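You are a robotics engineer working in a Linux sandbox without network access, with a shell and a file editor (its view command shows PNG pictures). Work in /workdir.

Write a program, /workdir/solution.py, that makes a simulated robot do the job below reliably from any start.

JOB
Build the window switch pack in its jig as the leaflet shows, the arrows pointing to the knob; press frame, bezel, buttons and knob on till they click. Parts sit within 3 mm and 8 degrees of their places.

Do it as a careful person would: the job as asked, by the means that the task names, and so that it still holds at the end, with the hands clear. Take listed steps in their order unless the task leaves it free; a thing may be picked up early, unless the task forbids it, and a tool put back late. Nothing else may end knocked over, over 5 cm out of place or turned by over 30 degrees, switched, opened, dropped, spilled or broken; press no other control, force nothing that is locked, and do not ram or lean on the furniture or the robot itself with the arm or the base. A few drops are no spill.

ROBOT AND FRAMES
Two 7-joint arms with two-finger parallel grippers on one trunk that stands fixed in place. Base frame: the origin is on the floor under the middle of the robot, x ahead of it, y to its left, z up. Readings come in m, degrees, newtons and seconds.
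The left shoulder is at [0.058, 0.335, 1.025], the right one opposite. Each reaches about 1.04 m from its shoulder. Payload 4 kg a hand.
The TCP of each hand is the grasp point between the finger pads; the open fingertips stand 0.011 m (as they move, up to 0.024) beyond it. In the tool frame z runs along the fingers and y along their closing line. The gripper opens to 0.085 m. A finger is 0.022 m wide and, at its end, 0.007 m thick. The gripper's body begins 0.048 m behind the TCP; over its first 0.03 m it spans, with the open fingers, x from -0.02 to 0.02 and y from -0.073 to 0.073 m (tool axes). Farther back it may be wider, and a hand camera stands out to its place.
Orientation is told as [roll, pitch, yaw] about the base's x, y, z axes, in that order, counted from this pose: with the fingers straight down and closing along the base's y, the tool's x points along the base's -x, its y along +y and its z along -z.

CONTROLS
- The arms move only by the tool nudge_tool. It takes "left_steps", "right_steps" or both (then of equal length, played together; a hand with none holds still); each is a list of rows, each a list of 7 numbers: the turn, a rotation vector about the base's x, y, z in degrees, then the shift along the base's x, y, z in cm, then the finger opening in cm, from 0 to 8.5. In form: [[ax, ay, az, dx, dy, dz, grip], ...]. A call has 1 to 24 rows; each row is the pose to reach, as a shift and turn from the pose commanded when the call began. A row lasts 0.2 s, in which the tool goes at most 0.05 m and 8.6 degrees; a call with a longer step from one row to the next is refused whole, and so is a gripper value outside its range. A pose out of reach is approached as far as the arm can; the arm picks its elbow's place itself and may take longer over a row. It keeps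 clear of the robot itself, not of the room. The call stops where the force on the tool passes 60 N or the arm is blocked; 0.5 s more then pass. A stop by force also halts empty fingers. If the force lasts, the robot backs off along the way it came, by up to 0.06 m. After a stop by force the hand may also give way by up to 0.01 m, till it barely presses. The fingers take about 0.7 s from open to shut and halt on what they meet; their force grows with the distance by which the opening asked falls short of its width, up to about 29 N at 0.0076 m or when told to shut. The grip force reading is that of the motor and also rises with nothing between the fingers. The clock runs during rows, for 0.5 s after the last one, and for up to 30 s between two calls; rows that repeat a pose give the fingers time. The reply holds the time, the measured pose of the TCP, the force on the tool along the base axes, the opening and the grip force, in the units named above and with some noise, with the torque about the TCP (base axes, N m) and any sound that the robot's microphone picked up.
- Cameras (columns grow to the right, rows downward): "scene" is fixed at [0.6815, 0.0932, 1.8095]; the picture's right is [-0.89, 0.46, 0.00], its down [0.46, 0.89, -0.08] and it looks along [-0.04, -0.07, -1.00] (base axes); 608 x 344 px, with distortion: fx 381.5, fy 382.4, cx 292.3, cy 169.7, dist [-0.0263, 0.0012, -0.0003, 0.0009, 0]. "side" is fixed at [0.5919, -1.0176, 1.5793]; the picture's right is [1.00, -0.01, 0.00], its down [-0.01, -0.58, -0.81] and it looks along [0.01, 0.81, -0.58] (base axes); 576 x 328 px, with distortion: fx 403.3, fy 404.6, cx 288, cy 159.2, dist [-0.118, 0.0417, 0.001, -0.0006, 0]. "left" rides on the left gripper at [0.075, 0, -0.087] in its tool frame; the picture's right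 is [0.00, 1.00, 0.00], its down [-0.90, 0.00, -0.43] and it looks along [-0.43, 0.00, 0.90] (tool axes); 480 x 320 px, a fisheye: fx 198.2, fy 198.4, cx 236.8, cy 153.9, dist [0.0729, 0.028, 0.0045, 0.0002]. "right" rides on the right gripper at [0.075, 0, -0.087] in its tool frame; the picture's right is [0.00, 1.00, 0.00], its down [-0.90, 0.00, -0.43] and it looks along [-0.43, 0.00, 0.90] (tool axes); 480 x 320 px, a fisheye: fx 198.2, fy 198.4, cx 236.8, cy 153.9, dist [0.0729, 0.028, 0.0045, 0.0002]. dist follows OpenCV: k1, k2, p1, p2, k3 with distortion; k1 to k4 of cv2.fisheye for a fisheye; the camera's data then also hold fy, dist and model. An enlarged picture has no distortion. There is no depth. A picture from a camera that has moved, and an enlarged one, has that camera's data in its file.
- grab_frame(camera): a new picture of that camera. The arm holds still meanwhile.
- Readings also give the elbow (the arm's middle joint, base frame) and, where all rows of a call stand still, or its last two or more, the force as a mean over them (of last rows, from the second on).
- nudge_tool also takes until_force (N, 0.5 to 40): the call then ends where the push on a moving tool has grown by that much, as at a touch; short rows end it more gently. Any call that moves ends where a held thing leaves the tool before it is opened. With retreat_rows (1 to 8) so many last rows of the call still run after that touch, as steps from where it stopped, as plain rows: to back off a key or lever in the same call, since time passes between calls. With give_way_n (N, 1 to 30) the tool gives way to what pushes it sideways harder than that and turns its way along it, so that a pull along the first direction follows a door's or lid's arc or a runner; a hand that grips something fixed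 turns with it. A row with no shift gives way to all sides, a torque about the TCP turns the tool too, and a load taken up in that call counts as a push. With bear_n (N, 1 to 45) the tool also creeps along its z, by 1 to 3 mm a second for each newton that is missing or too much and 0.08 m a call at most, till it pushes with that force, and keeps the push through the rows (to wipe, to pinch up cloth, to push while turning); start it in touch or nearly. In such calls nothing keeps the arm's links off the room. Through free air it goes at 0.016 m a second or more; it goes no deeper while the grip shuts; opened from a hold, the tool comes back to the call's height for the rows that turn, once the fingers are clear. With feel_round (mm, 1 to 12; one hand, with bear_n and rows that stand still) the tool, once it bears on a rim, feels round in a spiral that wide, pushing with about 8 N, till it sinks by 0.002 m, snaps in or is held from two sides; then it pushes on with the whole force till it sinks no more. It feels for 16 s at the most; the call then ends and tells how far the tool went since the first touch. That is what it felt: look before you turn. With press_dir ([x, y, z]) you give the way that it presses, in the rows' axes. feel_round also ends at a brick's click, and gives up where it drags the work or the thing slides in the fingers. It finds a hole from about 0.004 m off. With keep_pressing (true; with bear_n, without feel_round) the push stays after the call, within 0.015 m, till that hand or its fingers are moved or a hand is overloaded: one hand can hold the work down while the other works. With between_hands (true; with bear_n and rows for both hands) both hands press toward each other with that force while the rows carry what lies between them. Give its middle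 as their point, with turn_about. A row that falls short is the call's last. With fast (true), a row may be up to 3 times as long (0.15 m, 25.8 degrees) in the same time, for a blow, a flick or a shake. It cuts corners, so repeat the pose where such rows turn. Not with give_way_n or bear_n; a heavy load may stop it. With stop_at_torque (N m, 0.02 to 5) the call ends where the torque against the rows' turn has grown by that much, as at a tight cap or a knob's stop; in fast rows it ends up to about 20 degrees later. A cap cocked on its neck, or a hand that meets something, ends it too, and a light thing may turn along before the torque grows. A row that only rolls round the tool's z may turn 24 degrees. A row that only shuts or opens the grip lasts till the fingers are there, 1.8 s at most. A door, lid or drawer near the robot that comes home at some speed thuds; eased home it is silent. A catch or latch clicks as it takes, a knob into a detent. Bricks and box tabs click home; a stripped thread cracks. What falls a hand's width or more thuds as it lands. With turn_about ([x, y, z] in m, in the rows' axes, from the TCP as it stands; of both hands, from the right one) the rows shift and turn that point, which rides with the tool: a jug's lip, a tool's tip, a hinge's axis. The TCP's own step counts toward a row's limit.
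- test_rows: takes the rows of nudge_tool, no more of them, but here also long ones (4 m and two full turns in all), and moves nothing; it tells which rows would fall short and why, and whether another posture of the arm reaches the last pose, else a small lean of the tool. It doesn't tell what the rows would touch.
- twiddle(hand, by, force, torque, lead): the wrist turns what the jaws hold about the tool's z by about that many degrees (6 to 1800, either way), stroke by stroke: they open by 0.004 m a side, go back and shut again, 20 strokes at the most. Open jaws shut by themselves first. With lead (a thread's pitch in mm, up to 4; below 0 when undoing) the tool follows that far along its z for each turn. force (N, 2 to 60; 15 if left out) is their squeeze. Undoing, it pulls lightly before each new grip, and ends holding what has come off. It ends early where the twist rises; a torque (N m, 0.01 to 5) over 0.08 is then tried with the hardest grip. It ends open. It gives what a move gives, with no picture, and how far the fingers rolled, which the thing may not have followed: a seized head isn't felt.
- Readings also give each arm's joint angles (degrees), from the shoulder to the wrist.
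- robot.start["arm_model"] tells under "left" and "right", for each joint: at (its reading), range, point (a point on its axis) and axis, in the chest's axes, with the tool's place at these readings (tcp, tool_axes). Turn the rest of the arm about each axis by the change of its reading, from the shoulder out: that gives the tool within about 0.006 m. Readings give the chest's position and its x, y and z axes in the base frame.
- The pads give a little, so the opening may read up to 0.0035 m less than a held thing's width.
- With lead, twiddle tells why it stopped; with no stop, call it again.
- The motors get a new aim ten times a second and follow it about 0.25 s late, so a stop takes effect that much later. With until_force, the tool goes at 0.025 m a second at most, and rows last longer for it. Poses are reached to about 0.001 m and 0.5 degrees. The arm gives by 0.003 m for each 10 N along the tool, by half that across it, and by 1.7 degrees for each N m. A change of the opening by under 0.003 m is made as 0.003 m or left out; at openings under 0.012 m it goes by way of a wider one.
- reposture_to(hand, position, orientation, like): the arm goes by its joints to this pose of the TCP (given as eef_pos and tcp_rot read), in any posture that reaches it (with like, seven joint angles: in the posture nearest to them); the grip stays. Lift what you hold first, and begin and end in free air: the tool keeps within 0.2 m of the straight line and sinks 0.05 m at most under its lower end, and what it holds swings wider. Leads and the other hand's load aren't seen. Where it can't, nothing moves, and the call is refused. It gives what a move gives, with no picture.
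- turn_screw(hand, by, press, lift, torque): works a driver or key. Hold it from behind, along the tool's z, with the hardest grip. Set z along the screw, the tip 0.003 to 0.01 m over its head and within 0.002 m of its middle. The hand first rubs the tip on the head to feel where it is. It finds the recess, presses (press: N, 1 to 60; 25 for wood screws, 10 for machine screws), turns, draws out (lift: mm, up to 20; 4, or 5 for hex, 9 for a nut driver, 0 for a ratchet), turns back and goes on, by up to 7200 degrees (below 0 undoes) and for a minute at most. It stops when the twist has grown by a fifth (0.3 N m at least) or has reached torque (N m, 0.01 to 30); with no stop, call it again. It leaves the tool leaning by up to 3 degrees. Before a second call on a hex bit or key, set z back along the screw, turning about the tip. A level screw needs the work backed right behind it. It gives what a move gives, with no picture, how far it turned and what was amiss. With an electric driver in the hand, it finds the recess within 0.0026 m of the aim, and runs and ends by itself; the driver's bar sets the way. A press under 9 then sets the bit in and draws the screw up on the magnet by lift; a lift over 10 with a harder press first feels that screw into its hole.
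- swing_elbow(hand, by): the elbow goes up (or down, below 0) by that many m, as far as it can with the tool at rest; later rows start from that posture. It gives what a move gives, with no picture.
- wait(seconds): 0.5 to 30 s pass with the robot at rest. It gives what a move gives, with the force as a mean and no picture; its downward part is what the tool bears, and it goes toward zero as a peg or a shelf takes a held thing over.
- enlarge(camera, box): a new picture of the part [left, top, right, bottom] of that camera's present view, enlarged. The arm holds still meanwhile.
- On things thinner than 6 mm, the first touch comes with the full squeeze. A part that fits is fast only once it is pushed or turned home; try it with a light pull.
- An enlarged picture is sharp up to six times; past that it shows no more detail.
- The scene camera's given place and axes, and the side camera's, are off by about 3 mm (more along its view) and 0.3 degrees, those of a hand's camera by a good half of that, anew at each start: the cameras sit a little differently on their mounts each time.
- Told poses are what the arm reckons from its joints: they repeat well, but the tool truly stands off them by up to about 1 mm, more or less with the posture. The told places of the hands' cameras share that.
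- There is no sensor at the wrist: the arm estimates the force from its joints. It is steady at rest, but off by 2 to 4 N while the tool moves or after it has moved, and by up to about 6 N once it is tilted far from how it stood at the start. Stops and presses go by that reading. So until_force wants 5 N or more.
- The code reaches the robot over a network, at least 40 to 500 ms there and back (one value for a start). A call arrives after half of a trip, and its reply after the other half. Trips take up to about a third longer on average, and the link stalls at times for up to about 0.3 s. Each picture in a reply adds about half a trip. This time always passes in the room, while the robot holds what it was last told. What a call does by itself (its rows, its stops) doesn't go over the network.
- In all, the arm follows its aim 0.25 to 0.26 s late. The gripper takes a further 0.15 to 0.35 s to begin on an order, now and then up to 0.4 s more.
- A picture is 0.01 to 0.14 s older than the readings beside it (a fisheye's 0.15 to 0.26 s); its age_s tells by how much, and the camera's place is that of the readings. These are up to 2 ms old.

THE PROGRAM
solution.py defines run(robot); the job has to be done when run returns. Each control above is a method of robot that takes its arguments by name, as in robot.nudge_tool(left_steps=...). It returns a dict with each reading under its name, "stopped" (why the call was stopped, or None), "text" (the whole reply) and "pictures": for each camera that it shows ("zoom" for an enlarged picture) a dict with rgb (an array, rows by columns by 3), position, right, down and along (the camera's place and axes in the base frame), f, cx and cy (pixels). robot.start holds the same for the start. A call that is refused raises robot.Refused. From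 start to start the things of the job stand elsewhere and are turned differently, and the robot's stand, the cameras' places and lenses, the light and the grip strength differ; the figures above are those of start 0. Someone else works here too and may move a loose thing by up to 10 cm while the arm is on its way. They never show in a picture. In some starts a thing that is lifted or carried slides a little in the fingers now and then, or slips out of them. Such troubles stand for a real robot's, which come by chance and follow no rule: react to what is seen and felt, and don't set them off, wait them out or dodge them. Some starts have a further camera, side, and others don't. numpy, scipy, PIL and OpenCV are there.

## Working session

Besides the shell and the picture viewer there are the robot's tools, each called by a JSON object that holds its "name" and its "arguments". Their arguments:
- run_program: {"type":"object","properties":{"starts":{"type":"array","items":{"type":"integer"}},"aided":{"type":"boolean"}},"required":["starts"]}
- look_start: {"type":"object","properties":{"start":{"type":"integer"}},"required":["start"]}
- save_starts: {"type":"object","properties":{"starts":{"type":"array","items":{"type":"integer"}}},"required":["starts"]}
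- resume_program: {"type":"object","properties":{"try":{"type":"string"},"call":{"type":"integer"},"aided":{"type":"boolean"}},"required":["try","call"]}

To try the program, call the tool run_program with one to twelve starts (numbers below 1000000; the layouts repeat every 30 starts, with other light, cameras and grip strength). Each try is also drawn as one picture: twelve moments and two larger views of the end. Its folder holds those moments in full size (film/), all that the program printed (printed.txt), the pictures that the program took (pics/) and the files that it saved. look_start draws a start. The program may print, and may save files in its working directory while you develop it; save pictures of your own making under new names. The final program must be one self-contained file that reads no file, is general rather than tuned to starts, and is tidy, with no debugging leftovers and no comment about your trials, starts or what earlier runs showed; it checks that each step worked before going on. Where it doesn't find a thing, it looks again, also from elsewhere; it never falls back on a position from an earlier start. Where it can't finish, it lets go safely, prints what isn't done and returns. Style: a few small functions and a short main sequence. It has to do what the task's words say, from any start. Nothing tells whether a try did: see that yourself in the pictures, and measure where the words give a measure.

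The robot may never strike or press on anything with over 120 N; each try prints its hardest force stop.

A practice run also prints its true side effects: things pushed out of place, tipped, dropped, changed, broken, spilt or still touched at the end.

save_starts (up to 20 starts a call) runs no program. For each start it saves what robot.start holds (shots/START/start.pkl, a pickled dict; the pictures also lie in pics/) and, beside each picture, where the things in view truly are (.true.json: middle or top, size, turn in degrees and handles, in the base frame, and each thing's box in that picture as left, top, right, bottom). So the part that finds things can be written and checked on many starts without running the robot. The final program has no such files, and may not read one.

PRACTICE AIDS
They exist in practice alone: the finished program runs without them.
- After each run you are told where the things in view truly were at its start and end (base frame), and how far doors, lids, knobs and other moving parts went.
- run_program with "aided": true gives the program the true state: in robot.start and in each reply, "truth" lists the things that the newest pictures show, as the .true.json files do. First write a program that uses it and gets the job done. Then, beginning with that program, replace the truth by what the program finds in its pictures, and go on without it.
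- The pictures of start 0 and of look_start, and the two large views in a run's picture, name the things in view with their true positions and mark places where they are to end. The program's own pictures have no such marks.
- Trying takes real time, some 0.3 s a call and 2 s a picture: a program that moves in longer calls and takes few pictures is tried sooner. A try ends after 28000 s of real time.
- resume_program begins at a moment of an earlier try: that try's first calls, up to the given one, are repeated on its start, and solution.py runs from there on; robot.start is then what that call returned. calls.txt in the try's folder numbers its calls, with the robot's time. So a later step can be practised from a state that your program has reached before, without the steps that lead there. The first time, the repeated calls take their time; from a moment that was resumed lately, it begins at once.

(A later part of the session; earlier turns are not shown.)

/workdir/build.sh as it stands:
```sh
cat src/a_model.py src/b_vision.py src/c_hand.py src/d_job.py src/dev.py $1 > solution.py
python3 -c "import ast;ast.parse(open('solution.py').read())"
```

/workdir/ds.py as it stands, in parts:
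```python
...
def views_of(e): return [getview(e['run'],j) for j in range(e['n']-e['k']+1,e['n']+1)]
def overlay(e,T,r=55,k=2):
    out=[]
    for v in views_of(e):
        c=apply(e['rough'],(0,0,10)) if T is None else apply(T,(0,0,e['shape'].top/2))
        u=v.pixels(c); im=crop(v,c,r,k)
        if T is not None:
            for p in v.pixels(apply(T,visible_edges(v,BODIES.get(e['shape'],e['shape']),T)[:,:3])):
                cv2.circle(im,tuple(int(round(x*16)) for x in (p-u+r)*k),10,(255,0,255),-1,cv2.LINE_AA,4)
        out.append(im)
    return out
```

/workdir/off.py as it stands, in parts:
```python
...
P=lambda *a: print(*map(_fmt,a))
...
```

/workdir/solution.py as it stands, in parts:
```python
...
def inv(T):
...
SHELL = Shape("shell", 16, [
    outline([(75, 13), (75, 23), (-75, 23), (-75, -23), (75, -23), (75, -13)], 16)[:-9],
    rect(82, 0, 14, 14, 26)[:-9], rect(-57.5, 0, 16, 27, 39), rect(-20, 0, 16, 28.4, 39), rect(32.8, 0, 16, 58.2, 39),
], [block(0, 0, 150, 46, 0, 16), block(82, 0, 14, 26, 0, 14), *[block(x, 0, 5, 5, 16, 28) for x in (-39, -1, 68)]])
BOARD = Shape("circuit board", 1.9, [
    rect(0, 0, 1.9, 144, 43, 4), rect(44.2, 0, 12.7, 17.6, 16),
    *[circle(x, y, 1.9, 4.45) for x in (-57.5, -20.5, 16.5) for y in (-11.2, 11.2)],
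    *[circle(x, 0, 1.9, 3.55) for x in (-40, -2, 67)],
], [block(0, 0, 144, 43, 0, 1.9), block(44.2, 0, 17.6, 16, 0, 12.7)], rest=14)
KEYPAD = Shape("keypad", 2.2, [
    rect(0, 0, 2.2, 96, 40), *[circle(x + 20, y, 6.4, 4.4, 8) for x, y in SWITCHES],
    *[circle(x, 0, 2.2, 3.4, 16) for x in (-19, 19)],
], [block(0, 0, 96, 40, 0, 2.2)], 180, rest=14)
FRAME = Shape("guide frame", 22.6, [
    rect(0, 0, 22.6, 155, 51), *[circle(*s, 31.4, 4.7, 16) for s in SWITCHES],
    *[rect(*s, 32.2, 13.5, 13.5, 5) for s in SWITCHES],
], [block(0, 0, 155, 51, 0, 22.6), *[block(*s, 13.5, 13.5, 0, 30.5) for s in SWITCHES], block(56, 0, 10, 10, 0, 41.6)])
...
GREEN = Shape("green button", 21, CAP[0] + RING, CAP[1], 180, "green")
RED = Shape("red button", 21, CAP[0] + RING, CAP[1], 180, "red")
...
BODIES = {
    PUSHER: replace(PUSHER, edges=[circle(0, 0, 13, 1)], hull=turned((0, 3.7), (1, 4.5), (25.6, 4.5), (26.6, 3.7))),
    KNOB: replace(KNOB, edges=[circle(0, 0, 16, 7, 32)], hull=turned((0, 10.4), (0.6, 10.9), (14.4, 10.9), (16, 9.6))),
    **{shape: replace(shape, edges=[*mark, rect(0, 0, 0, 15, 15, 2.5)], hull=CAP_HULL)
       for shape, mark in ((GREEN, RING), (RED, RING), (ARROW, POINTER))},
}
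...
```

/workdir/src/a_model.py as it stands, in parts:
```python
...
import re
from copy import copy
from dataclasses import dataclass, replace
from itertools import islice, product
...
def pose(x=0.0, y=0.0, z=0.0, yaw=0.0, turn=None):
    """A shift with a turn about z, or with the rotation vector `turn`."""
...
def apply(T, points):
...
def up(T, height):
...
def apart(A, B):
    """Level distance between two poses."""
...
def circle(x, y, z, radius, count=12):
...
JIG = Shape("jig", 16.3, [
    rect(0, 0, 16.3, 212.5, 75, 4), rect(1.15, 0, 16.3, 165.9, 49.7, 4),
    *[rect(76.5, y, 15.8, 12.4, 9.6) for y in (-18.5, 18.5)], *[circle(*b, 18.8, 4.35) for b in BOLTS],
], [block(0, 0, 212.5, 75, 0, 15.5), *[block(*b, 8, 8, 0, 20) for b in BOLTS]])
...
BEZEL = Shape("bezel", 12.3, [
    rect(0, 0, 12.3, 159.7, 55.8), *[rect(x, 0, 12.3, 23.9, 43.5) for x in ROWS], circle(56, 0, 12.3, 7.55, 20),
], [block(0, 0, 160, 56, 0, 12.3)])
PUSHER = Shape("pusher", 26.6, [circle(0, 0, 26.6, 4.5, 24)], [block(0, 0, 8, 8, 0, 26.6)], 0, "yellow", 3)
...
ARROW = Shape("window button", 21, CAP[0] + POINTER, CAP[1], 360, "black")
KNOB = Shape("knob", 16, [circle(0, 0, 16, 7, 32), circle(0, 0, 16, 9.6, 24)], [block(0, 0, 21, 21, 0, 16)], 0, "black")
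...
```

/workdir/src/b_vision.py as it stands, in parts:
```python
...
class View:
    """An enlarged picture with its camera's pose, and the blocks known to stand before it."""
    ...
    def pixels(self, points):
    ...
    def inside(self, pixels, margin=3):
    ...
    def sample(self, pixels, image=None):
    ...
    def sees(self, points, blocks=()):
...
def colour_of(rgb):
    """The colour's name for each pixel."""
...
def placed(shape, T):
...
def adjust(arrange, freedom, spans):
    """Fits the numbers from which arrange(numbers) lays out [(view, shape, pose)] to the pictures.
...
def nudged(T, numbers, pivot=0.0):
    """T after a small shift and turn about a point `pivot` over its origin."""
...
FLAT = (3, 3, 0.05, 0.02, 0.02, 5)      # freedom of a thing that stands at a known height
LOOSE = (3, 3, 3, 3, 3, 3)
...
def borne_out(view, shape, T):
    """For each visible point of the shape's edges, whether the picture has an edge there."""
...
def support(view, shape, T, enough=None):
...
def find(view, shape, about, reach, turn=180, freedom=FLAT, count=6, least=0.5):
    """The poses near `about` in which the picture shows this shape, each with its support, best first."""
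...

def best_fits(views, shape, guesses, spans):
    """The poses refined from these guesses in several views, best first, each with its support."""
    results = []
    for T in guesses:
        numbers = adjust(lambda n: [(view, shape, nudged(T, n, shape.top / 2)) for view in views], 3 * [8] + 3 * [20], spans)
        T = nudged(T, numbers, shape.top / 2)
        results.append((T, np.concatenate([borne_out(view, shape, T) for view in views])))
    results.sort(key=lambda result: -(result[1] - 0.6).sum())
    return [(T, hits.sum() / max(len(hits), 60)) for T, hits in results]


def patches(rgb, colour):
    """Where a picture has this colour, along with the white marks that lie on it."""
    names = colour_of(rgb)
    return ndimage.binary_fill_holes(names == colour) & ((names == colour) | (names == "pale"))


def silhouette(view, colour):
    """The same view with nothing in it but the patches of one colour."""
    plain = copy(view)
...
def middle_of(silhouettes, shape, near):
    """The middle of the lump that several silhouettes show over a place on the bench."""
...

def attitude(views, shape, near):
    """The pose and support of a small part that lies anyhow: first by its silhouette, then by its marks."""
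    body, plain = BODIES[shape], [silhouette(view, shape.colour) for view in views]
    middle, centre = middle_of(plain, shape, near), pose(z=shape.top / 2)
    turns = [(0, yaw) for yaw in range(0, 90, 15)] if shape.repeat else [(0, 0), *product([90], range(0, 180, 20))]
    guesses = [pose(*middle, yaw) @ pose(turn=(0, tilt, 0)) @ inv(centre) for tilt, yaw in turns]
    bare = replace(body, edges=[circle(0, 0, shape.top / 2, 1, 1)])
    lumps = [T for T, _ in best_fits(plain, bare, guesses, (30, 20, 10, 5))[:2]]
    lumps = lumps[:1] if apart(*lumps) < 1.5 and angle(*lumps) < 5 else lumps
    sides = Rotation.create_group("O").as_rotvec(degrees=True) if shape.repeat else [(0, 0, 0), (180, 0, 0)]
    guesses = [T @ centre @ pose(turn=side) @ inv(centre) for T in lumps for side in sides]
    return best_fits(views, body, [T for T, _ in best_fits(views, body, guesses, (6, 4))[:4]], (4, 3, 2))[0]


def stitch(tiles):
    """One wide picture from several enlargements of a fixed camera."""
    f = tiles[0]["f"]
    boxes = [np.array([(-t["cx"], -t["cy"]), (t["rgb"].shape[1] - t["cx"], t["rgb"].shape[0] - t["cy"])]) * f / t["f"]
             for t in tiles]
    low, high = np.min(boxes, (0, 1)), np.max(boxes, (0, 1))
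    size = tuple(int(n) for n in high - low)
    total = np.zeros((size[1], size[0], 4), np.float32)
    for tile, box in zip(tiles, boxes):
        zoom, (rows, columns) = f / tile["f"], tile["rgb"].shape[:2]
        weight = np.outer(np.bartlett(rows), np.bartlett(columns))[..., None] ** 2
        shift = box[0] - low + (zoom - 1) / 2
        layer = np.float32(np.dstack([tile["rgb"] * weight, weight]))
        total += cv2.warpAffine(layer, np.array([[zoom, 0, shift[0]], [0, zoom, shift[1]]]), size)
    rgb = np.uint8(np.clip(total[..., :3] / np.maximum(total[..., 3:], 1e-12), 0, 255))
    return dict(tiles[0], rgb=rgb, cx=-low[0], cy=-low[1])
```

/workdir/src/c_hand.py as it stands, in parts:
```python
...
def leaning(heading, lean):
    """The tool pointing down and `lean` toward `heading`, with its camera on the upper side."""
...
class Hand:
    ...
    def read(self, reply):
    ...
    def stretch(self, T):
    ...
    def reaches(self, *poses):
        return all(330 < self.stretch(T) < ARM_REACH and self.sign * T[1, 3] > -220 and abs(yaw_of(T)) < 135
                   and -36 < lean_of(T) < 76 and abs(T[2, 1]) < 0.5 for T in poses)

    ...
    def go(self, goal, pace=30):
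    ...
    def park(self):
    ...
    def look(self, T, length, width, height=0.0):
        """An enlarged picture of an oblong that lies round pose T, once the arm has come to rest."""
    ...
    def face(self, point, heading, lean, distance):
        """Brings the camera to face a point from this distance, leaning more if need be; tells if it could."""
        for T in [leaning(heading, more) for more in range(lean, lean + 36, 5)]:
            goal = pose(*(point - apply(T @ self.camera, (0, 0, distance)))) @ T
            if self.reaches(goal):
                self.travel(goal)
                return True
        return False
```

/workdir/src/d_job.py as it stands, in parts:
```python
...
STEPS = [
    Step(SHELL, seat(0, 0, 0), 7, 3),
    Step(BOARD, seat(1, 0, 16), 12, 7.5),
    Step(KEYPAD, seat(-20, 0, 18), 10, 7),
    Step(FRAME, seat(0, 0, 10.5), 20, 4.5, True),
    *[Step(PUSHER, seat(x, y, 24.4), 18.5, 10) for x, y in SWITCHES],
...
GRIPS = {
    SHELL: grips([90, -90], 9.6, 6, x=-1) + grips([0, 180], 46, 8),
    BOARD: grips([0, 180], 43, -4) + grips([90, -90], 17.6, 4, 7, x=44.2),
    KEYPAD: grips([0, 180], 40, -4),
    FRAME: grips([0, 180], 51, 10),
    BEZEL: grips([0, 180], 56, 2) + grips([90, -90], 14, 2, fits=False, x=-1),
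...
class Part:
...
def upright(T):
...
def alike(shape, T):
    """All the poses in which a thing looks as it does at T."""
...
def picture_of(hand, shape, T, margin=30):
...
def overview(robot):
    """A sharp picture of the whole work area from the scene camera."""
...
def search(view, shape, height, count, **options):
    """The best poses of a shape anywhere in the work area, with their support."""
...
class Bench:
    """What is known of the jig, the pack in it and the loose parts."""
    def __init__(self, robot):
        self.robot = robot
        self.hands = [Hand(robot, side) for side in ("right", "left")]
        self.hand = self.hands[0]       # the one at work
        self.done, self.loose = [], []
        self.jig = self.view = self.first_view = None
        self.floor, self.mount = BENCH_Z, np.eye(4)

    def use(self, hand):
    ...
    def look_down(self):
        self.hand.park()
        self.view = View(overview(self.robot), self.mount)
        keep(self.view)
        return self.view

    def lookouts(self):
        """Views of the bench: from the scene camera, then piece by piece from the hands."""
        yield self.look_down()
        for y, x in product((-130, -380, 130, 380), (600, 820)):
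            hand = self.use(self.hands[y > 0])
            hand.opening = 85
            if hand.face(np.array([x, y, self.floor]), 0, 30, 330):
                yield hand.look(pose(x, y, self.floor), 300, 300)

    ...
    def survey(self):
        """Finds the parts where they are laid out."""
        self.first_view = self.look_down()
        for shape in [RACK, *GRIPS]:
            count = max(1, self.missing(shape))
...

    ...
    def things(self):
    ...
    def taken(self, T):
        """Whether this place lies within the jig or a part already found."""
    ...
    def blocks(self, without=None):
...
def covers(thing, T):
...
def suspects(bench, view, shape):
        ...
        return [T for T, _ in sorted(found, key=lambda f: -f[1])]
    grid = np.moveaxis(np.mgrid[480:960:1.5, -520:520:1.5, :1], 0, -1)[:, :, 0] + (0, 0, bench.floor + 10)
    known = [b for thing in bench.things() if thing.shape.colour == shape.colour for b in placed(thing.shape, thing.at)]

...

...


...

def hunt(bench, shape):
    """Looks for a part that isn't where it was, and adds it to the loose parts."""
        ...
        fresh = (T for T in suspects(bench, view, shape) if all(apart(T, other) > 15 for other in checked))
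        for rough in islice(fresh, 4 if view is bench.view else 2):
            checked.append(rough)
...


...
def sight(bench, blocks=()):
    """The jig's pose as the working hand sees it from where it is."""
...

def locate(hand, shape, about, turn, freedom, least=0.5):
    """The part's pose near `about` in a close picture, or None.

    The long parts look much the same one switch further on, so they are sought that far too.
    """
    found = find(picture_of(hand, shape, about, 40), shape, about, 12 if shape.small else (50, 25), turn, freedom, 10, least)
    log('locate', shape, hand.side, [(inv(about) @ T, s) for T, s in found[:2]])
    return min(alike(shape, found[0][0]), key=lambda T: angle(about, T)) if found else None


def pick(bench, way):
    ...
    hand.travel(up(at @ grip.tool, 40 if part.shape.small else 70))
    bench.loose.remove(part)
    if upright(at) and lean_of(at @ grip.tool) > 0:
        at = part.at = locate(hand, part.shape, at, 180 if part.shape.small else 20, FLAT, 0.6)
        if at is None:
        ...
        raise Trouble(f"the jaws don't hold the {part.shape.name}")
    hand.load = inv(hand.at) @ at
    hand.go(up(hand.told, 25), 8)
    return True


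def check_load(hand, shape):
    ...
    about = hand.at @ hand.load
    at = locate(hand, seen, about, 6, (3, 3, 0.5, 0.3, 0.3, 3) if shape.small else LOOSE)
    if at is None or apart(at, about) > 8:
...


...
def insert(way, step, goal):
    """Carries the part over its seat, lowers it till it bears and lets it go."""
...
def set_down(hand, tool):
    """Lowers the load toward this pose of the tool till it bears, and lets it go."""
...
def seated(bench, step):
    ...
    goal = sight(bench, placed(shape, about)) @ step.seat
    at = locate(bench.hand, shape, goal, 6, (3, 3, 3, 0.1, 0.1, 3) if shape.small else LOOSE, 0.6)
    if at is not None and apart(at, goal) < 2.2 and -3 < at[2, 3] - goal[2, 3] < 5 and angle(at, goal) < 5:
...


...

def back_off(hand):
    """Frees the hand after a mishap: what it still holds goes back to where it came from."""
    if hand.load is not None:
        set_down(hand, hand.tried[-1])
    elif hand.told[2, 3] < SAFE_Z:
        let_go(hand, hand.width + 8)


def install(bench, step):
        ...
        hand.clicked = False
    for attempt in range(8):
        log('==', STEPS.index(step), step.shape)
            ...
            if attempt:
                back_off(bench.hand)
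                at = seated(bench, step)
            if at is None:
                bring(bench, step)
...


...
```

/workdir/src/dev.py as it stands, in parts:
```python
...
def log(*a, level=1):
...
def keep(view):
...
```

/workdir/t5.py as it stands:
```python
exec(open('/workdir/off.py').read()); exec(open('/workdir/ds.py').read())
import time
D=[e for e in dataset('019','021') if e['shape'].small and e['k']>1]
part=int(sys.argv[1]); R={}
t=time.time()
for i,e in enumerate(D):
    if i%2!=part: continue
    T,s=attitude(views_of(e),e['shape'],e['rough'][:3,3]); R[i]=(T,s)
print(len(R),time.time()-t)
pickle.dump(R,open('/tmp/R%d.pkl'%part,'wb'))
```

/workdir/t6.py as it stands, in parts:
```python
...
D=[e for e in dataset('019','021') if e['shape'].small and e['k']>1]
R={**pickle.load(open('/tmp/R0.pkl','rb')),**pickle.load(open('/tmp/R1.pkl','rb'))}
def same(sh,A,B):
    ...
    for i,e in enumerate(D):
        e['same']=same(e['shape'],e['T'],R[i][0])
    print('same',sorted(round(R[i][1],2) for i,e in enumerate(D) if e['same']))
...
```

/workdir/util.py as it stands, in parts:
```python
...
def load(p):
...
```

View /workdir/my/d.png

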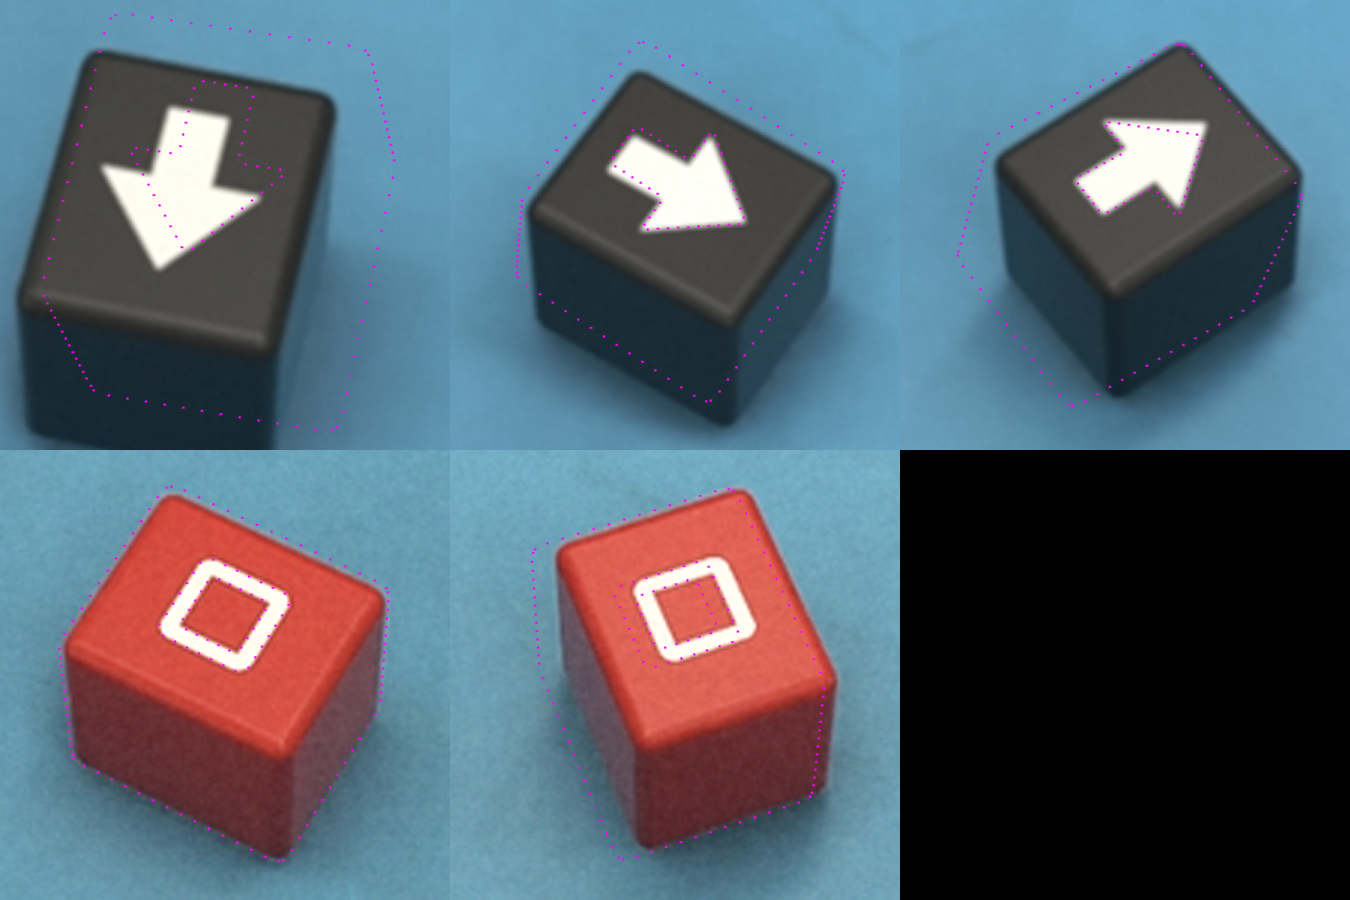

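```bash
cd /workdir && python3 - <<'E'
p='src/b_vision.py'; s=open(p).read()
a=s.index('def best_fits('); b=s.index('def patches(')
s=s[:a]+'''def best_fits(views, shape, guesses, spans):
    """Refines guesses at a thing's pose in several views; gives them best first, each with its support.

    The views disagree by a few mm, so a guess holds one pose for each of them, and these may slide apart.
    """
    results = []
    for poses in guesses:
        def arrange(numbers):
            slides = numbers[6:].reshape(-1, 2)
            return [(view, shape, pose(*view.camera[:3, :2] @ slide) @ nudged(T, numbers, shape.top / 2))
                    for view, T, slide in zip(views, poses, slides)]

        layout = arrange(adjust(arrange, 3 * [8] + 3 * [20] + 2 * len(views) * [0.4], spans))
        results.append(([T for *_, T in layout], np.concatenate([borne_out(*item) for item in layout])))
    results.sort(key=lambda result: -(result[1] - 0.6).sum())
    return [(poses, hits.sum() / max(len(hits), 60)) for poses, hits in results]


'''+s[b:]
a=s.index('def attitude('); b=s.index('def stitch(')
s=s[:a]+'''def attitude(views, shape, near):
    """The poses and support of a small part that lies anyhow: first by its silhouette, then by its marks."""
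    body, plain = BODIES[shape], [silhouette(view, shape.colour) for view in views]
    middle, centre = middle_of(plain, shape, near), pose(z=shape.top / 2)
    turns = [(0, yaw) for yaw in range(0, 180, 20)] if shape.repeat else [(0, 0), *product([90], range(0, 180, 20))]
    guesses = [len(views) * [pose(*middle, yaw) @ pose(turn=(0, tilt, 0)) @ inv(centre)] for tilt, yaw in turns]
    lump = best_fits(plain, replace(body, edges=[circle(0, 0, shape.top / 2, 1, 1)]), guesses, (30, 20, 10, 5))[0][0]
    sides = Rotation.create_group("O").as_rotvec(degrees=True) if shape.repeat else [(0, 0, 0), (180, 0, 0)]
    guesses = [[T @ centre @ pose(turn=side) @ inv(centre) for T in lump] for side in sides]
    return best_fits(views, body, [poses for poses, _ in best_fits(views, body, guesses, (8, 5))[:5]], (5, 3, 2))[0]


'''+s[b:]
open(p,'w').write(s)
s=open('ds.py').read()
s=s.replace("""    for v in views_of(e):
        c=""","""    TT=T if isinstance(T,list) else [T]*3
    for v,T in zip(views_of(e),TT):
        c=""")
open('ds.py','w').write(s)
s=open('t6.py').read()
s=s.replace("same(e['shape'],e['T'],R[i][0])","same(e['shape'],e['T'],R[i][0][0])").replace("c(B))<2","c(B))<3.5")
open('t6.py','w').write(s)
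E
(OMP_NUM_THREADS=1 python3 t5.py 0 & OMP_NUM_THREADS=1 python3 t5.py 1; wait); python3 t6.py | sed 's/np.float64(\([0-9.]*\))/\1/g; s/0\././g'
```

```text
128 85.66252613067627
127 86.02067422866821
same [.44, .48, .72, .73, .73, .74, .74, .76, .76, .8, .8, .83, .85, .86, .89, .91, .93, .93, .93, .94, .94, .94, .95, .95, .95, .95, .95, .95, .95, .95, .96, .97, .98, .98, .98, .98, .99, .99, .99, .99, .99, .99, .99, 1.0, 1.0, 1.0, 1.0, 1.0, 1.0, 1.0]
diff, new>=.6 [(1, .81, .6), (9, .75, .54), (17, .8, .57), (19, .74, .54), (21, .8, .56), (23, .8, .58), (25, .75, .6), (27, .8, .53), (29, .81, .53), (32, .89, .96), (33, .91, .98), (34, .91, .98), (35, .89, .99), (36, .91, .97), (37, .89, .98), (38, .89, 1.0), (40, .78, .51), (42, .91, .82), (43, .91, .56), (45, .92, .49), (47, .89, .83), (48, .94, .67), (49, .66, .42), (50, 1.0, .7), (51, .93, .71), (54, .82, .77), (55, .83, .67), (57, .83, 1.0), (58, .82, .85), (60, .84, 1.0), (63, .82, .81), (64, .75, .97), (72, .96, .81), (73, .89, .8), (74, .94, .72), (75, .96, .82), (76, .91, .78), (77, .93, .78), (78, .94, .72), (81, .61, .8), (82, .98, .75), (83, .94, .85), (84, .92, .81), (85, .91, .72), (91, .96, .76), (93, .87, .45), (94, .68, .28), (100, .82, .43), (106, .87, .51), (115, .63, .33), (116, .65, .64), (118, .87, .56), (123, .87, .54), (128, .88, .53), (130, .64, .54), (135, .84, .47), (141, .87, .51), (146, .67, .53), (149, .84, .39), (158, .94, .55), (160, .93, .53), (162, .93, .51), (163, .93, .63), (164, .94, .56), (165, .91, .62), (166, .93, .42), (167, .95, .58), (170, 1.0, .98), (176, .99, .7), (177, .99, .9), (178, .95, .72), (179, .94, .67), (180, .85, .7), (181, .87, .74), (182, .97, .7), (183, .98, .75), (184, .99, .71), (185, .98, .82), (186, 1.0, .74), (187, .95, .69), (189, .97, .77), (190, .99, .68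), (191, .9, .74), (192, .97, .67), (193, .98, .76), (194, .98, .68), (195, .95, .75), (196, .97, .73), (197, .99, .88), (198, 1.0, .74), (199, 1.0, .72), (200, 1.0, .82), (201, 1.0, .79), (202, .98, .75), (203, .97, .81), (204, .99, .77), (205, .94, .77), (206, .98, .65), (207, .99, .78), (208, .98, .68), (210, .98, .7), (211, .99, .78), (212, 1.0, .7), (213, .98, .77), (214, .97, .7), (215, .99, .75), (216, .95, .74), (217, .94, .73), (218, .93, .82), (219, .99, .78), (220, .96, .76), (221, .96, .71), (226, .92, .89), (228, .94, .84), (229, 1.0, .81), (230, .86, .84), (231, .61, .66), (232, .93, .77), (233, .92, .97), (234, .95, .82), (235, .94, .71), (236, .98, .76), (240, .62, .61)]
diff, old>=.6 [(110, .5, .6), (121, .48, .69), (126, .5, .67)]
rest [.16, .17, .17, .19, .21, .22, .23, .24, .25, .26, .26, .26, .27, .27, .28, .28, .28, .29, .31, .31, .32, .32, .33, .34, .34, .35, .36, .37, .37, .37, .38, .39, .39, .39, .39, .39, .41, .41, .41, .42, .42, .44, .44, .44, .44, .45, .45, .45, .46, .46, .46, .47, .47, .47, .47, .48, .48, .48, .48, .48, .48, .49, .49, .5, .5, .5, .51, .51, .52, .52, .52, .54, .55, .56, .56, .57, .57, .57, .59]
```

```bash
cd /workdir && python3 t6.py 1 34 49 54 64 81 93 94 100 115 146 149 176 178 180 181 191 198 230 231 234 240 158 163 >/dev/null; python3 -c "
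from PIL import Image
im=Image.open('my/d.png'); im.resize((im.width*3//4,im.height*3//4),Image.LANCZOS).save('my/d.png')"
```

```text
(no output)
```

View /workdir/my/d.png

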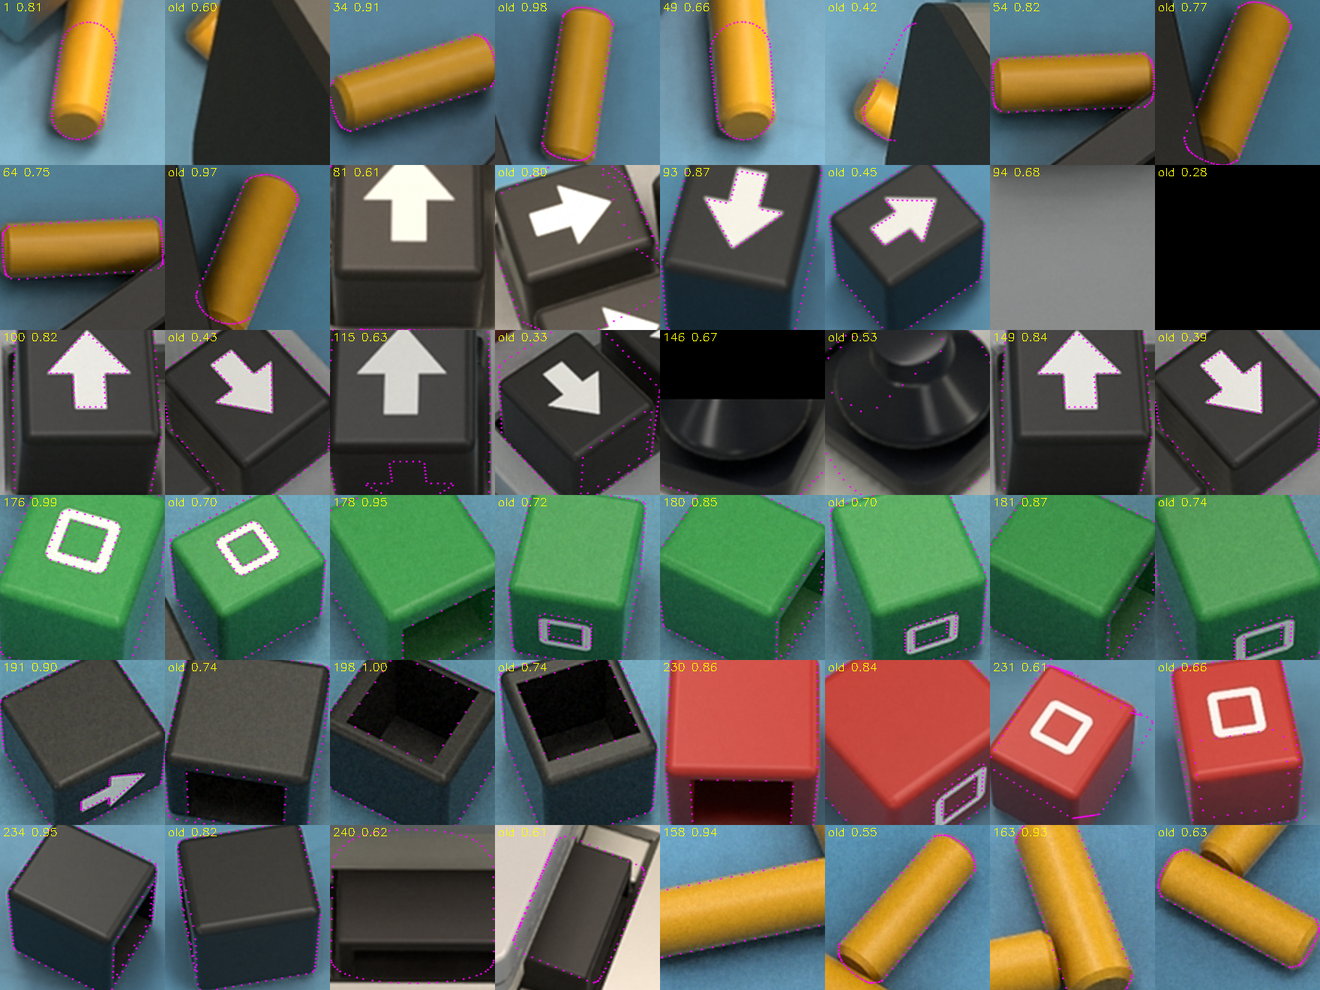

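```bash
cd /workdir && python3 - <<'E'
p='src/b_vision.py'; s=open(p).read()
s=s.replace('''        results.append(([T for *_, T in layout], np.concatenate([borne_out(*item) for item in layout])))
''','''        if any(view.sees(apply(T, [(0, 0, shape.top / 2)]))[0] for view, _, T in layout):      # else it is a known thing
            results.append(([T for *_, T in layout], np.concatenate([borne_out(*item) for item in layout])))
''')
a=s.index('def attitude('); b=s.index('def stitch(')
s=s[:a]+'''def attitudes(views, shape, near):
    """Fits of a small part that lies anyhow, best first: found by its silhouette, then turned to suit its marks."""
    body, plain = BODIES[shape], [silhouette(view, shape.colour) for view in views]
    middle, centre = middle_of(plain, shape, near), pose(z=shape.top / 2)
    turns = [(0, yaw) for yaw in range(0, 90, 22)] if shape.repeat else [(0, 0), *product([90], range(0, 180, 30))]
    guesses = [len(views) * [pose(*middle + offset, yaw) @ pose(turn=(0, tilt, 0)) @ inv(centre)]
               for tilt, yaw in turns for offset in np.vstack([np.zeros(3), 7 * np.eye(3), -7 * np.eye(3), (0, 0, 14)])]
    bare = replace(body, edges=[circle(0, 0, shape.top / 2, 1, 1)])
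    lumps = best_fits(plain, bare, guesses, (30, 20, 10, 5))[:2] + best_fits(views, bare, guesses, (20, 12, 8, 5))[:2]
    sides = Rotation.create_group("O").as_rotvec(degrees=True) if shape.repeat else [(0, 0, 0), (180, 0, 0)]
    guesses = [[T @ centre @ pose(turn=side) @ inv(centre) for T in poses] for poses, _ in lumps for side in sides]
    return best_fits(views, body, [poses for poses, _ in best_fits(views, body, guesses, (8, 5))[:8]], (5, 3, 2))


def agreed(views, shape, poses):
    """One pose from those in several views, trusting each across its line of sight."""
    middles = [apply(T, (0, 0, shape.top / 2)) for T in poses]
    weights = [view.camera[:3, :3] @ np.diag([1, 1, 0.05]) @ view.camera[:3, :3].T for view in views]
    middle = np.linalg.solve(sum(weights), sum(weight @ m for weight, m in zip(weights, middles)))
    return pose(*middle - middles[0]) @ poses[0]


'''+s[b:]
open(p,'w').write(s)
s=open('t5.py').read()
s=s.replace("T,s=attitude(views_of(e),e['shape'],e['rough'][:3,3]); R[i]=(T,s)","V=views_of(e); T,s=(attitudes(V,e['shape'],e['rough'][:3,3])+[([e['rough']]*len(V),0)])[0]; R[i]=(T,s,agreed(V,e['shape'],T))")
open('t5.py','w').write(s)
E
cp /tmp/R0.pkl /tmp/Q0.pkl; cp /tmp/R1.pkl /tmp/Q1.pkl
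(OMP_NUM_THREADS=1 python3 t5.py 0 & OMP_NUM_THREADS=1 python3 t5.py 1; wait)
cat > t7.py <<'E'
__name__='x'; exec(open('/workdir/t6.py').read())
Q={**pickle.load(open('/tmp/Q0.pkl','rb')),**pickle.load(open('/tmp/Q1.pkl','rb'))}
print('changed',[(i,'%.2f'%Q[i][1],'%.2f'%R[i][1]) for i in sorted(R) if max(R[i][1],Q[i][1])>.6 and abs(R[i][1]-Q[i][1])>.08])
print('mid',[(i,D[i]['shape'].name[:2],'%.2f'%R[i][1]) for i in sorted(R) if .58<R[i][1]<.8])
for sh in BODIES:
    I=[i for i in R if D[i]['shape'] is sh and R[i][1]>.8]
    low=[apply(R[i][2],BODIES[sh].hull)[:,2].min()-D[i]['rough'][2,3] for i in I]
    tilt=[np.degrees(np.arccos(abs(R[i][2][2,:3]).max())) if sh.repeat else min(abs(np.degrees(np.arcsin(R[i][2][2,2]))),np.degrees(np.arccos(abs(R[i][2][2,2])))) for i in I]
    if I: P(sh,len(I),'low',np.percentile(low,[0,10,50,90,100]),'tilt',np.percentile(tilt,[50,90,100]))
E
python3 t7.py
```

```text
127 505.5613160133362
128 509.3421640396118
changed [(1, '0.81', '0.98'), (9, '0.75', '0.97'), (17, '0.80', '0.95'), (19, '0.74', '0.96'), (21, '0.80', '0.94'), (23, '0.80', '0.94'), (25, '0.75', '0.94'), (27, '0.80', '0.94'), (29, '0.81', '0.94'), (32, '0.89', '0.97'), (35, '0.89', '0.98'), (37, '0.89', '0.99'), (38, '0.89', '0.99'), (40, '0.78', '0.91'), (47, '0.89', '1.00'), (49, '0.66', '0.98'), (81, '0.61', '0.73'), (94, '0.68', '0.00'), (96, '0.39', '0.79'), (102, '0.49', '0.74'), (116, '0.65', '0.75'), (134, '0.47', '0.60'), (136, '0.37', '0.63'), (144, '0.59', '0.77'), (147, '0.48', '0.60'), (151, '0.54', '0.73'), (231, '0.61', '0.97'), (239, '0.56', '0.65'), (247, '0.46', '0.77'), (248, '0.46', '0.62'), (250, '0.47', '0.62')]
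mid [(18, 'pu', '0.77'), (20, 'pu', '0.74'), (22, 'pu', '0.74'), (24, 'pu', '0.77'), (26, 'pu', '0.74'), (28, 'pu', '0.76'), (30, 'pu', '0.76'), (81, 'wi', '0.73'), (86, 'pu', '0.79'), (96, 'wi', '0.79'), (102, 'wi', '0.74'), (115, 'wi', '0.63'), (116, 'wi', '0.75'), (130, 'wi', '0.72'), (134, 'wi', '0.60'), (136, 'wi', '0.63'), (144, 'wi', '0.77'), (146, 'wi', '0.68'), (147, 'wi', '0.60'), (151, 'wi', '0.73'), (239, 'kn', '0.65'), (240, 'kn', '0.65'), (245, 'kn', '0.65'), (246, 'kn', '0.59'), (247, 'kn', '0.77'), (248, 'kn', '0.62'), (250, 'kn', '0.62')]
pusher 78 low [-1.27 -0.39 1.01 1.75 17.66] tilt [0.45 4.09 22.15]
green button 13 low [-1.58 -1.47 -0.85 -0.21 0.06] tilt [0.67 1.23 2.08]
red button 12 low [-1.62 -1.53 -0.61 0.17 0.87] tilt [0.37 1.33 1.64]
window button 53 low [-1.96 -1.32 -0.53 0.44 43.56] tilt [0.59 2.22 13.88]
```

```bash
cd /workdir && python3 t6.py 18 81 86 96 102 116 144 151 247 239 245 146 >/dev/null; python3 -c "
from PIL import Image
im=Image.open('my/d.png'); im.resize((im.width*3//4,im.height*3//4),Image.LANCZOS).save('my/d.png')"; python3 - <<'E'
__name__='x'; exec(open('/workdir/t6.py').read())
for i in (18,81,86,96,102,116,144,151,247): P(i,D[i]['run'],D[i]['n'],D[i]['rough'][:3,3],R[i][2])
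for i in sorted(R):
    if R[i][1]>.8:
        low=apply(R[i][2],BODIES[D[i]['shape']].hull)[:,2].min()-D[i]['rough'][2,3]
        if low>2.5: P(i,D[i]['run'],D[i]['n'],D[i]['shape'],R[i][1],low,R[i][2])
E
```

```text
18 019_start102 123 [553.50 77.00 719.60] <554.0 75.9 751.5|-177.8 -20.0 -2.5>
81 021_start102 169 [729.00 45.50 719.70] <718.5 40.6 794.7|170.4 47.2 3.3>
86 021_start103 40 [565.50 263.00 719.50] <566.9 263.9 724.6|4.9 -0.6 -61.0>
96 021_start103 146 [718.50 -35.50 719.50] <666.8 -49.6 838.1|72.6 69.8 -66.4>
102 021_start103 165 [684.00 75.50 719.50] <703.5 65.2 764.2|-1.1 3.4 -90.6>
116 021_start103 209 [685.50 75.50 719.50] <703.6 65.1 763.7|-1.7 3.6 -90.4>
144 021_start103 298 [718.50 -35.50 719.50] <666.7 -49.0 837.1|70.2 -73.0 69.4>
151 021_start103 319 [685.50 77.00 719.50] <703.5 65.5 764.0|-1.3 3.7 -90.8>
247 021_start116 211 [747.00 -479.50 719.90] <714.2 -500.8 800.0|-17.3 87.1 -15.1>
62 019_start107 100 pusher 0.81 4.38 <576.3 197.2 750.7|-161.3 66.4 -3.1>
100 021_start103 159 window button 0.82 43.30 <727.1 65.2 763.2|2.0 1.9 -90.2>
135 021_start103 271 window button 0.84 43.05 <727.2 65.2 763.0|2.0 1.6 -90.1>
149 021_start103 313 window button 0.84 43.56 <727.0 65.2 763.5|1.8 1.7 -90.3>
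168 021_start104 103 pusher 0.86 4.47 <544.2 162.4 750.8|-165.0 55.0 -4.0>
173 021_start104 147 pusher 0.85 4.52 <544.6 191.7 750.9|-172.2 21.5 -5.7>
174 021_start104 155 pusher 0.96 17.29 <680.0 51.4 763.4|109.4 -142.9 -0.5>
175 021_start104 164 pusher 0.95 17.66 <680.2 51.1 763.8|7.4 -179.6 -0.5>
```

View /workdir/my/d.png

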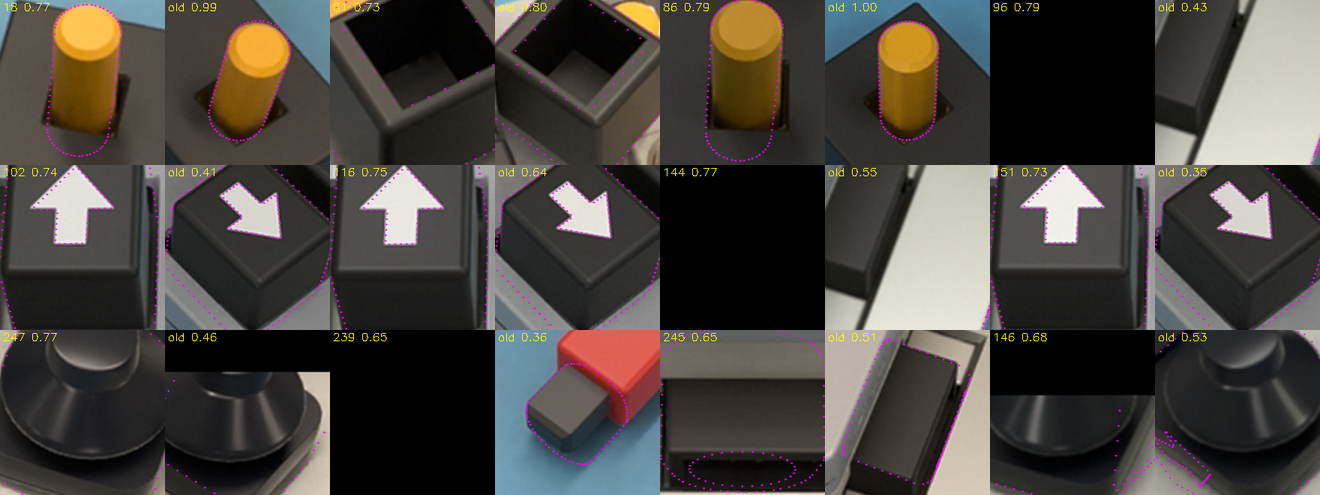

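```bash
cd /workdir && python3 - <<'E'
p='src/b_vision.py'; s=open(p).read()
s=s.replace('''        if any(view.sees(apply(T, [(0, 0, shape.top / 2)]))[0] for view, _, T in layout):      # else it is a known thing
''','''        middles = [(view, apply(T, [(0, 0, shape.top / 2)])) for view, _, T in layout]
        if any(view.sees(m) for view, m in middles) and all(view.inside(view.pixels(m)) for view, m in middles):
''')
s=s.replace('''    The views disagree by a few mm, so a guess holds one pose for each of them, and these may slide apart.
''','''    The views disagree by a few mm, so a guess holds one pose for each of them, and these may slide apart.
    Fits that end outside a picture or inside a known thing are left out.
''')
open(p,'w').write(s)

p='src/c_hand.py'; s=open(p).read()
s=s.replace('''leaning more if need be; tells if it could."""
        for T in [leaning(heading, more) for more in range(lean, lean + 36, 5)]:
''','''leaning otherwise if need be; tells if it could."""
        for T in [leaning(heading, other) for other in sorted(range(10, 61, 5), key=lambda other: abs(other - lean - 1))]:
''')
s=s.replace("330 < self.stretch(T)","340 < self.stretch(T)")
open(p,'w').write(s)

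p='src/d_job.py'; s=open(p).read()
s=s.replace("self.jig = self.view = self.first_view = None","self.jig = self.view = self.reference = None\n        self.held = None                # the part in the hand")
s=s.replace('''        self.view = View(overview(self.robot), self.mount)
        keep(self.view)
''','''        self.view = View(overview(self.robot), self.mount)
        keep(self.view)
        if not self.loose or not any(map(self.missing, GRIPS)):
            self.reference = self.view
''')
s=s.replace("        self.first_view = self.look_down()\n","        self.look_down()\n")
a=s.index('    grid = np.moveaxis(np.mgrid[480:960'); b=s.index('def hunt(')
s=s[:a]+'''    grid = np.moveaxis(np.mgrid[480:890:1.5, -440:440:1.5, :1], 0, -1)[:, :, 0] + (0, 0, bench.floor + 10)
    known = [b for thing in bench.things() if thing.shape.colour == shape.colour for b in placed(thing.shape, thing.at)]
    now, before = (picture.sample(picture.pixels(grid), picture.rgb) for picture in (view, bench.reference))
    seen, hidden = (mask.reshape(grid.shape[:2]) for mask in (view.sees(grid.reshape(-1, 3)), ~view.sees(grid.reshape(-1, 3), known)))
    near, old, explained = (ndimage.uniform_filter(mask * 1.0, 5 if shape is PUSHER else 11)
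                            for mask in (patches(now, shape.colour) & seen, patches(before, shape.colour), hidden))
    clutter = ndimage.uniform_filter((colour_of(now) != "blue") * 1.0, 31)
    score = (near > 0.55) * (3 + near - 1.2 * clutter - 1.4 * old - 0.7 * explained)
    peaks = (score == ndimage.maximum_filter(score, 21)) & (score > 1.8)
    log('suspects', [(p[:2], v) for p, v in sorted(zip(grid[peaks], score[peaks]), key=lambda e: -e[1])[:5]])
    return [pose(*p[:2], bench.floor) for p in grid[peaks][np.argsort(-score[peaks])]]


def examine(bench, shape, rough):
    """The pose of a part that lies near this place in any attitude, seen from three sides; None if it isn't there."""
    hand = bench.use(bench.hands[int(rough[1, 3] > 0)])
    hand.opening = 85
    rough = up(rough, bench.floor - rough[2, 3])
    height = 40 if covers(Part(JIG, bench.jig), rough) else 10
    views = [hand.look(rough, 2 * shape.size + 70, 110, height) for heading in (-90, -20, 50)
             if hand.face(apply(rough, (0, 0, height)), heading * hand.sign, 55, 250)]
    hand.park()
    if len(views) < 2:
        return None
    for view in views:
        view.blocks += [(T, solid) for T, solid in bench.blocks() if apart(T, rough) < 140]
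    if shape.small:
        fits = attitudes(views, shape, rough[:3, 3])
    else:
        guesses = [len(views) * [up(rough, z) @ pose(turn=turn)] for z in range(0, 50, 8)
                   for turn in ((0, 0, 0), (20, 0, 0), (-20, 0, 0), (0, 10, 0), (0, -10, 0), (0, 0, 180))]
        fits = best_fits(views, shape, [poses for poses, _ in best_fits(views, shape, guesses, (16, 10, 6, 3))[:10]], (6, 4, 3, 2))
    log('examined', shape, len(views), rough, *([agreed(views, shape, fits[0][0]), fits[0][0][0][2, :3], fits[0][1]] if fits else [rough, [0], 0.0]))
    return tidied(shape, agreed(views, shape, fits[0][0]), bench.floor) if fits and fits[0][1] > 0.68 else None


def tidied(shape, T, floor):
    """The pose without the fit's small errors of tilt and height, and with a round part's y level."""
    T = max(alike(shape, T), key=lambda same: round(same[2, 2], 3))
    if not shape.repeat:
        T = T @ pose(yaw=np.degrees(np.arctan2(T[2, 1], T[2, 0])))
    rising = T[2, :3] * (abs(T[2, :3]) == abs(T[2, :3]).max())
    tilt = np.cross(rising, T[2, :3])
    if np.linalg.norm(tilt) * shape.size < 1.5:
        T = nudged(T, (0, 0, 0, *np.degrees(tilt)), shape.top / 2)
    low = apply(T, BODIES[shape].hull if shape.small else [(0, 0, 0)])[:, 2].min() - floor
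    return up(T, -low) if low < 2.5 else T


'''+s[b:]
s=s.replace("islice(fresh, 4 if view is bench.view else 2)","islice(fresh, 7 if view is bench.view else 1)")
s=s.replace('''def locate(hand, shape, about, turn, freedom, least=0.5):
    """The part's pose near `about` in a close picture, or None.

    The long parts look much the same one switch further on, so they are sought that far too.
    """
    found = find(picture_of(hand, shape, about, 40), shape, about, 12 if shape.small else (50, 25), turn, freedom, 10, least)
''','''def locate(hand, shape, about, turn, freedom, least=0.6, reach=12):
    """The part's pose near `about` in a close picture, or None.

    The long parts look much the same one switch further on, so they are sought that far too.
    """
    found = find(picture_of(hand, shape, about, 40), shape, about, reach if shape.small else (50, 25), turn, freedom, 10, least)
''')
s=s.replace("180 if part.shape.small else 20, FLAT, 0.6)","180 if part.shape.small else 20, FLAT)")
s=s.replace("if shape.small else LOOSE, 0.6)","if shape.small else LOOSE)")
s=s.replace("(3, 3, 0.5, 0.3, 0.3, 3) if shape.small else LOOSE)","(3, 3, 0.5, 0.3, 0.3, 3) if shape.small else LOOSE, 0.5, 6)")
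s=s.replace("    hand.load = inv(hand.at) @ at\n    hand.go(up(hand.told, 25), 8)","    hand.load, bench.held = inv(hand.at) @ at, part\n    hand.go(up(hand.told, 25), 8)")
s=s.replace('''def back_off(hand):
    """Frees the hand after a mishap: what it still holds goes back to where it came from."""
    if hand.load is not None:
        set_down(hand, hand.tried[-1])
''','''def back_off(bench):
    """Frees the hand after a mishap: what it still holds goes back to where it came from."""
    hand = bench.hand
    if hand.load is not None:
        set_down(hand, bench.held.at @ inv(hand.load))
        bench.loose.append(bench.held)
''')
s=s.replace("back_off(bench.hand)\n                at = seated","back_off(bench)\n                at = seated")
s=s.replace('''        back_off(bench.hand)
    bench.hand.park()
''','''        with suppress(Trouble, robot.Refused):
            back_off(bench)
    with suppress(Trouble, robot.Refused):
        bench.hand.park()
''')
s=s.replace("for attempt in range(8):","for attempt in range(10):")
open(p,'w').write(s)
p='src/a_model.py'; s=open(p).read()
s=s.replace("from copy import copy\n","from contextlib import suppress\nfrom copy import copy\n")
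open(p,'w').write(s)
E
python3 - <<'E'
exec(open('/workdir/off.py').read())
for sh,T in [(PUSHER,pose(600,0,747,turn=(177,20,2))),(PUSHER,pose(600,0,725.5,30,)@pose(turn=(0,87,0))@pose(yaw=40)),(ARROW,pose(600,0,730,30)@pose(turn=(3,87,2))),(ARROW,pose(600,0,721,turn=(3,2,50))),(KNOB,pose(600,0,737,turn=(177,20,4))),(BEZEL,pose(700,0,721,turn=(.5,.3,-80))),(BEZEL,pose(700,0,728,turn=(5,.3,-80)))]:
    U=tidied(sh,T,720); P(sh,T,U,U[2,:3])
E
```

```text
pusher <600.0 0.0 747.0|177.0 20.0 2.0> <600.3 -0.4 720.0|-0.0 -0.0 -48.9> [0.00 -0.00 1.00]
pusher <600.0 0.0 725.5|8.0 91.3 55.4> <600.0 -0.0 724.5|-110.4 -29.6 -110.4> [1.00 0.00 0.00]
window button <600.0 0.0 730.0|-19.8 85.8 25.9> <600.0 -0.0 731.0|-23.0 87.8 23.0> [-1.00 0.00 0.00]
window button <600.0 0.0 721.0|3.0 2.0 50.0> <600.5 -0.3 720.0|0.0 0.0 50.0> [-0.00 0.00 1.00]
knob <600.0 0.0 737.0|177.0 20.0 4.0> <600.4 -0.2 736.0|174.3 -45.0 0.0> [0.00 0.00 -1.00]
bezel <700.0 0.0 721.0|0.5 0.3 -80.0> <700.0 -0.1 720.0|0.0 0.0 -80.0> [-0.00 0.00 1.00]
bezel <700.0 0.0 728.0|5.0 0.3 -80.0> <700.0 0.0 728.0|5.0 0.3 -80.0> [-0.06 0.06 1.00]
```

```bash
cd /workdir && python3 - <<'E'
p='src/d_job.py'; s=open(p).read()
s=s.replace("    bench.loose.remove(part)\n    if upright(at) and","    bench.loose.remove(part)\n    part.at = at\n    if upright(at) and")
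open(p,'w').write(s)
E
cat > src/h_large.py <<'E'
DROP_P = {SHELL: 1, BOARD: 1, KEYPAD: 1, FRAME: 1, BEZEL: 1}
STEPS[:] = [s for s in STEPS if not s.shape.small]
_survey = Bench.survey
def _survey2(self):
    _survey(self)
    for shape, n in ((PUSHER, 6), (GREEN, 1), (RED, 1), (ARROW, 4), (KNOB, 1)):
        self.loose += [Part(shape, T) for T, _ in search(self.view, shape, self.floor + shape.rest, n, least=0.6) if not self.taken(T)][:n]
Bench.survey = _survey2
_missing = Bench.missing
Bench.missing = lambda self, shape: max(0, _missing(self, shape))
_install = install
def install(bench, step):
    try: _install(bench, step)
    except Lost as e:
        log('TROUBLE LOST', e); back_off(bench)
        if step.shape is not KEYPAD: raise
        STEPS.remove(step); STEPS.insert(2, replace(step, shape=replace(KEYPAD))); bench.done.append(STEPS[2])
E
sed -i 's/\$1 > solution.py/"$@" > solution.py/' build.sh; sh build.sh src/hook.py src/h_large.py
```

```text
(no output)
```

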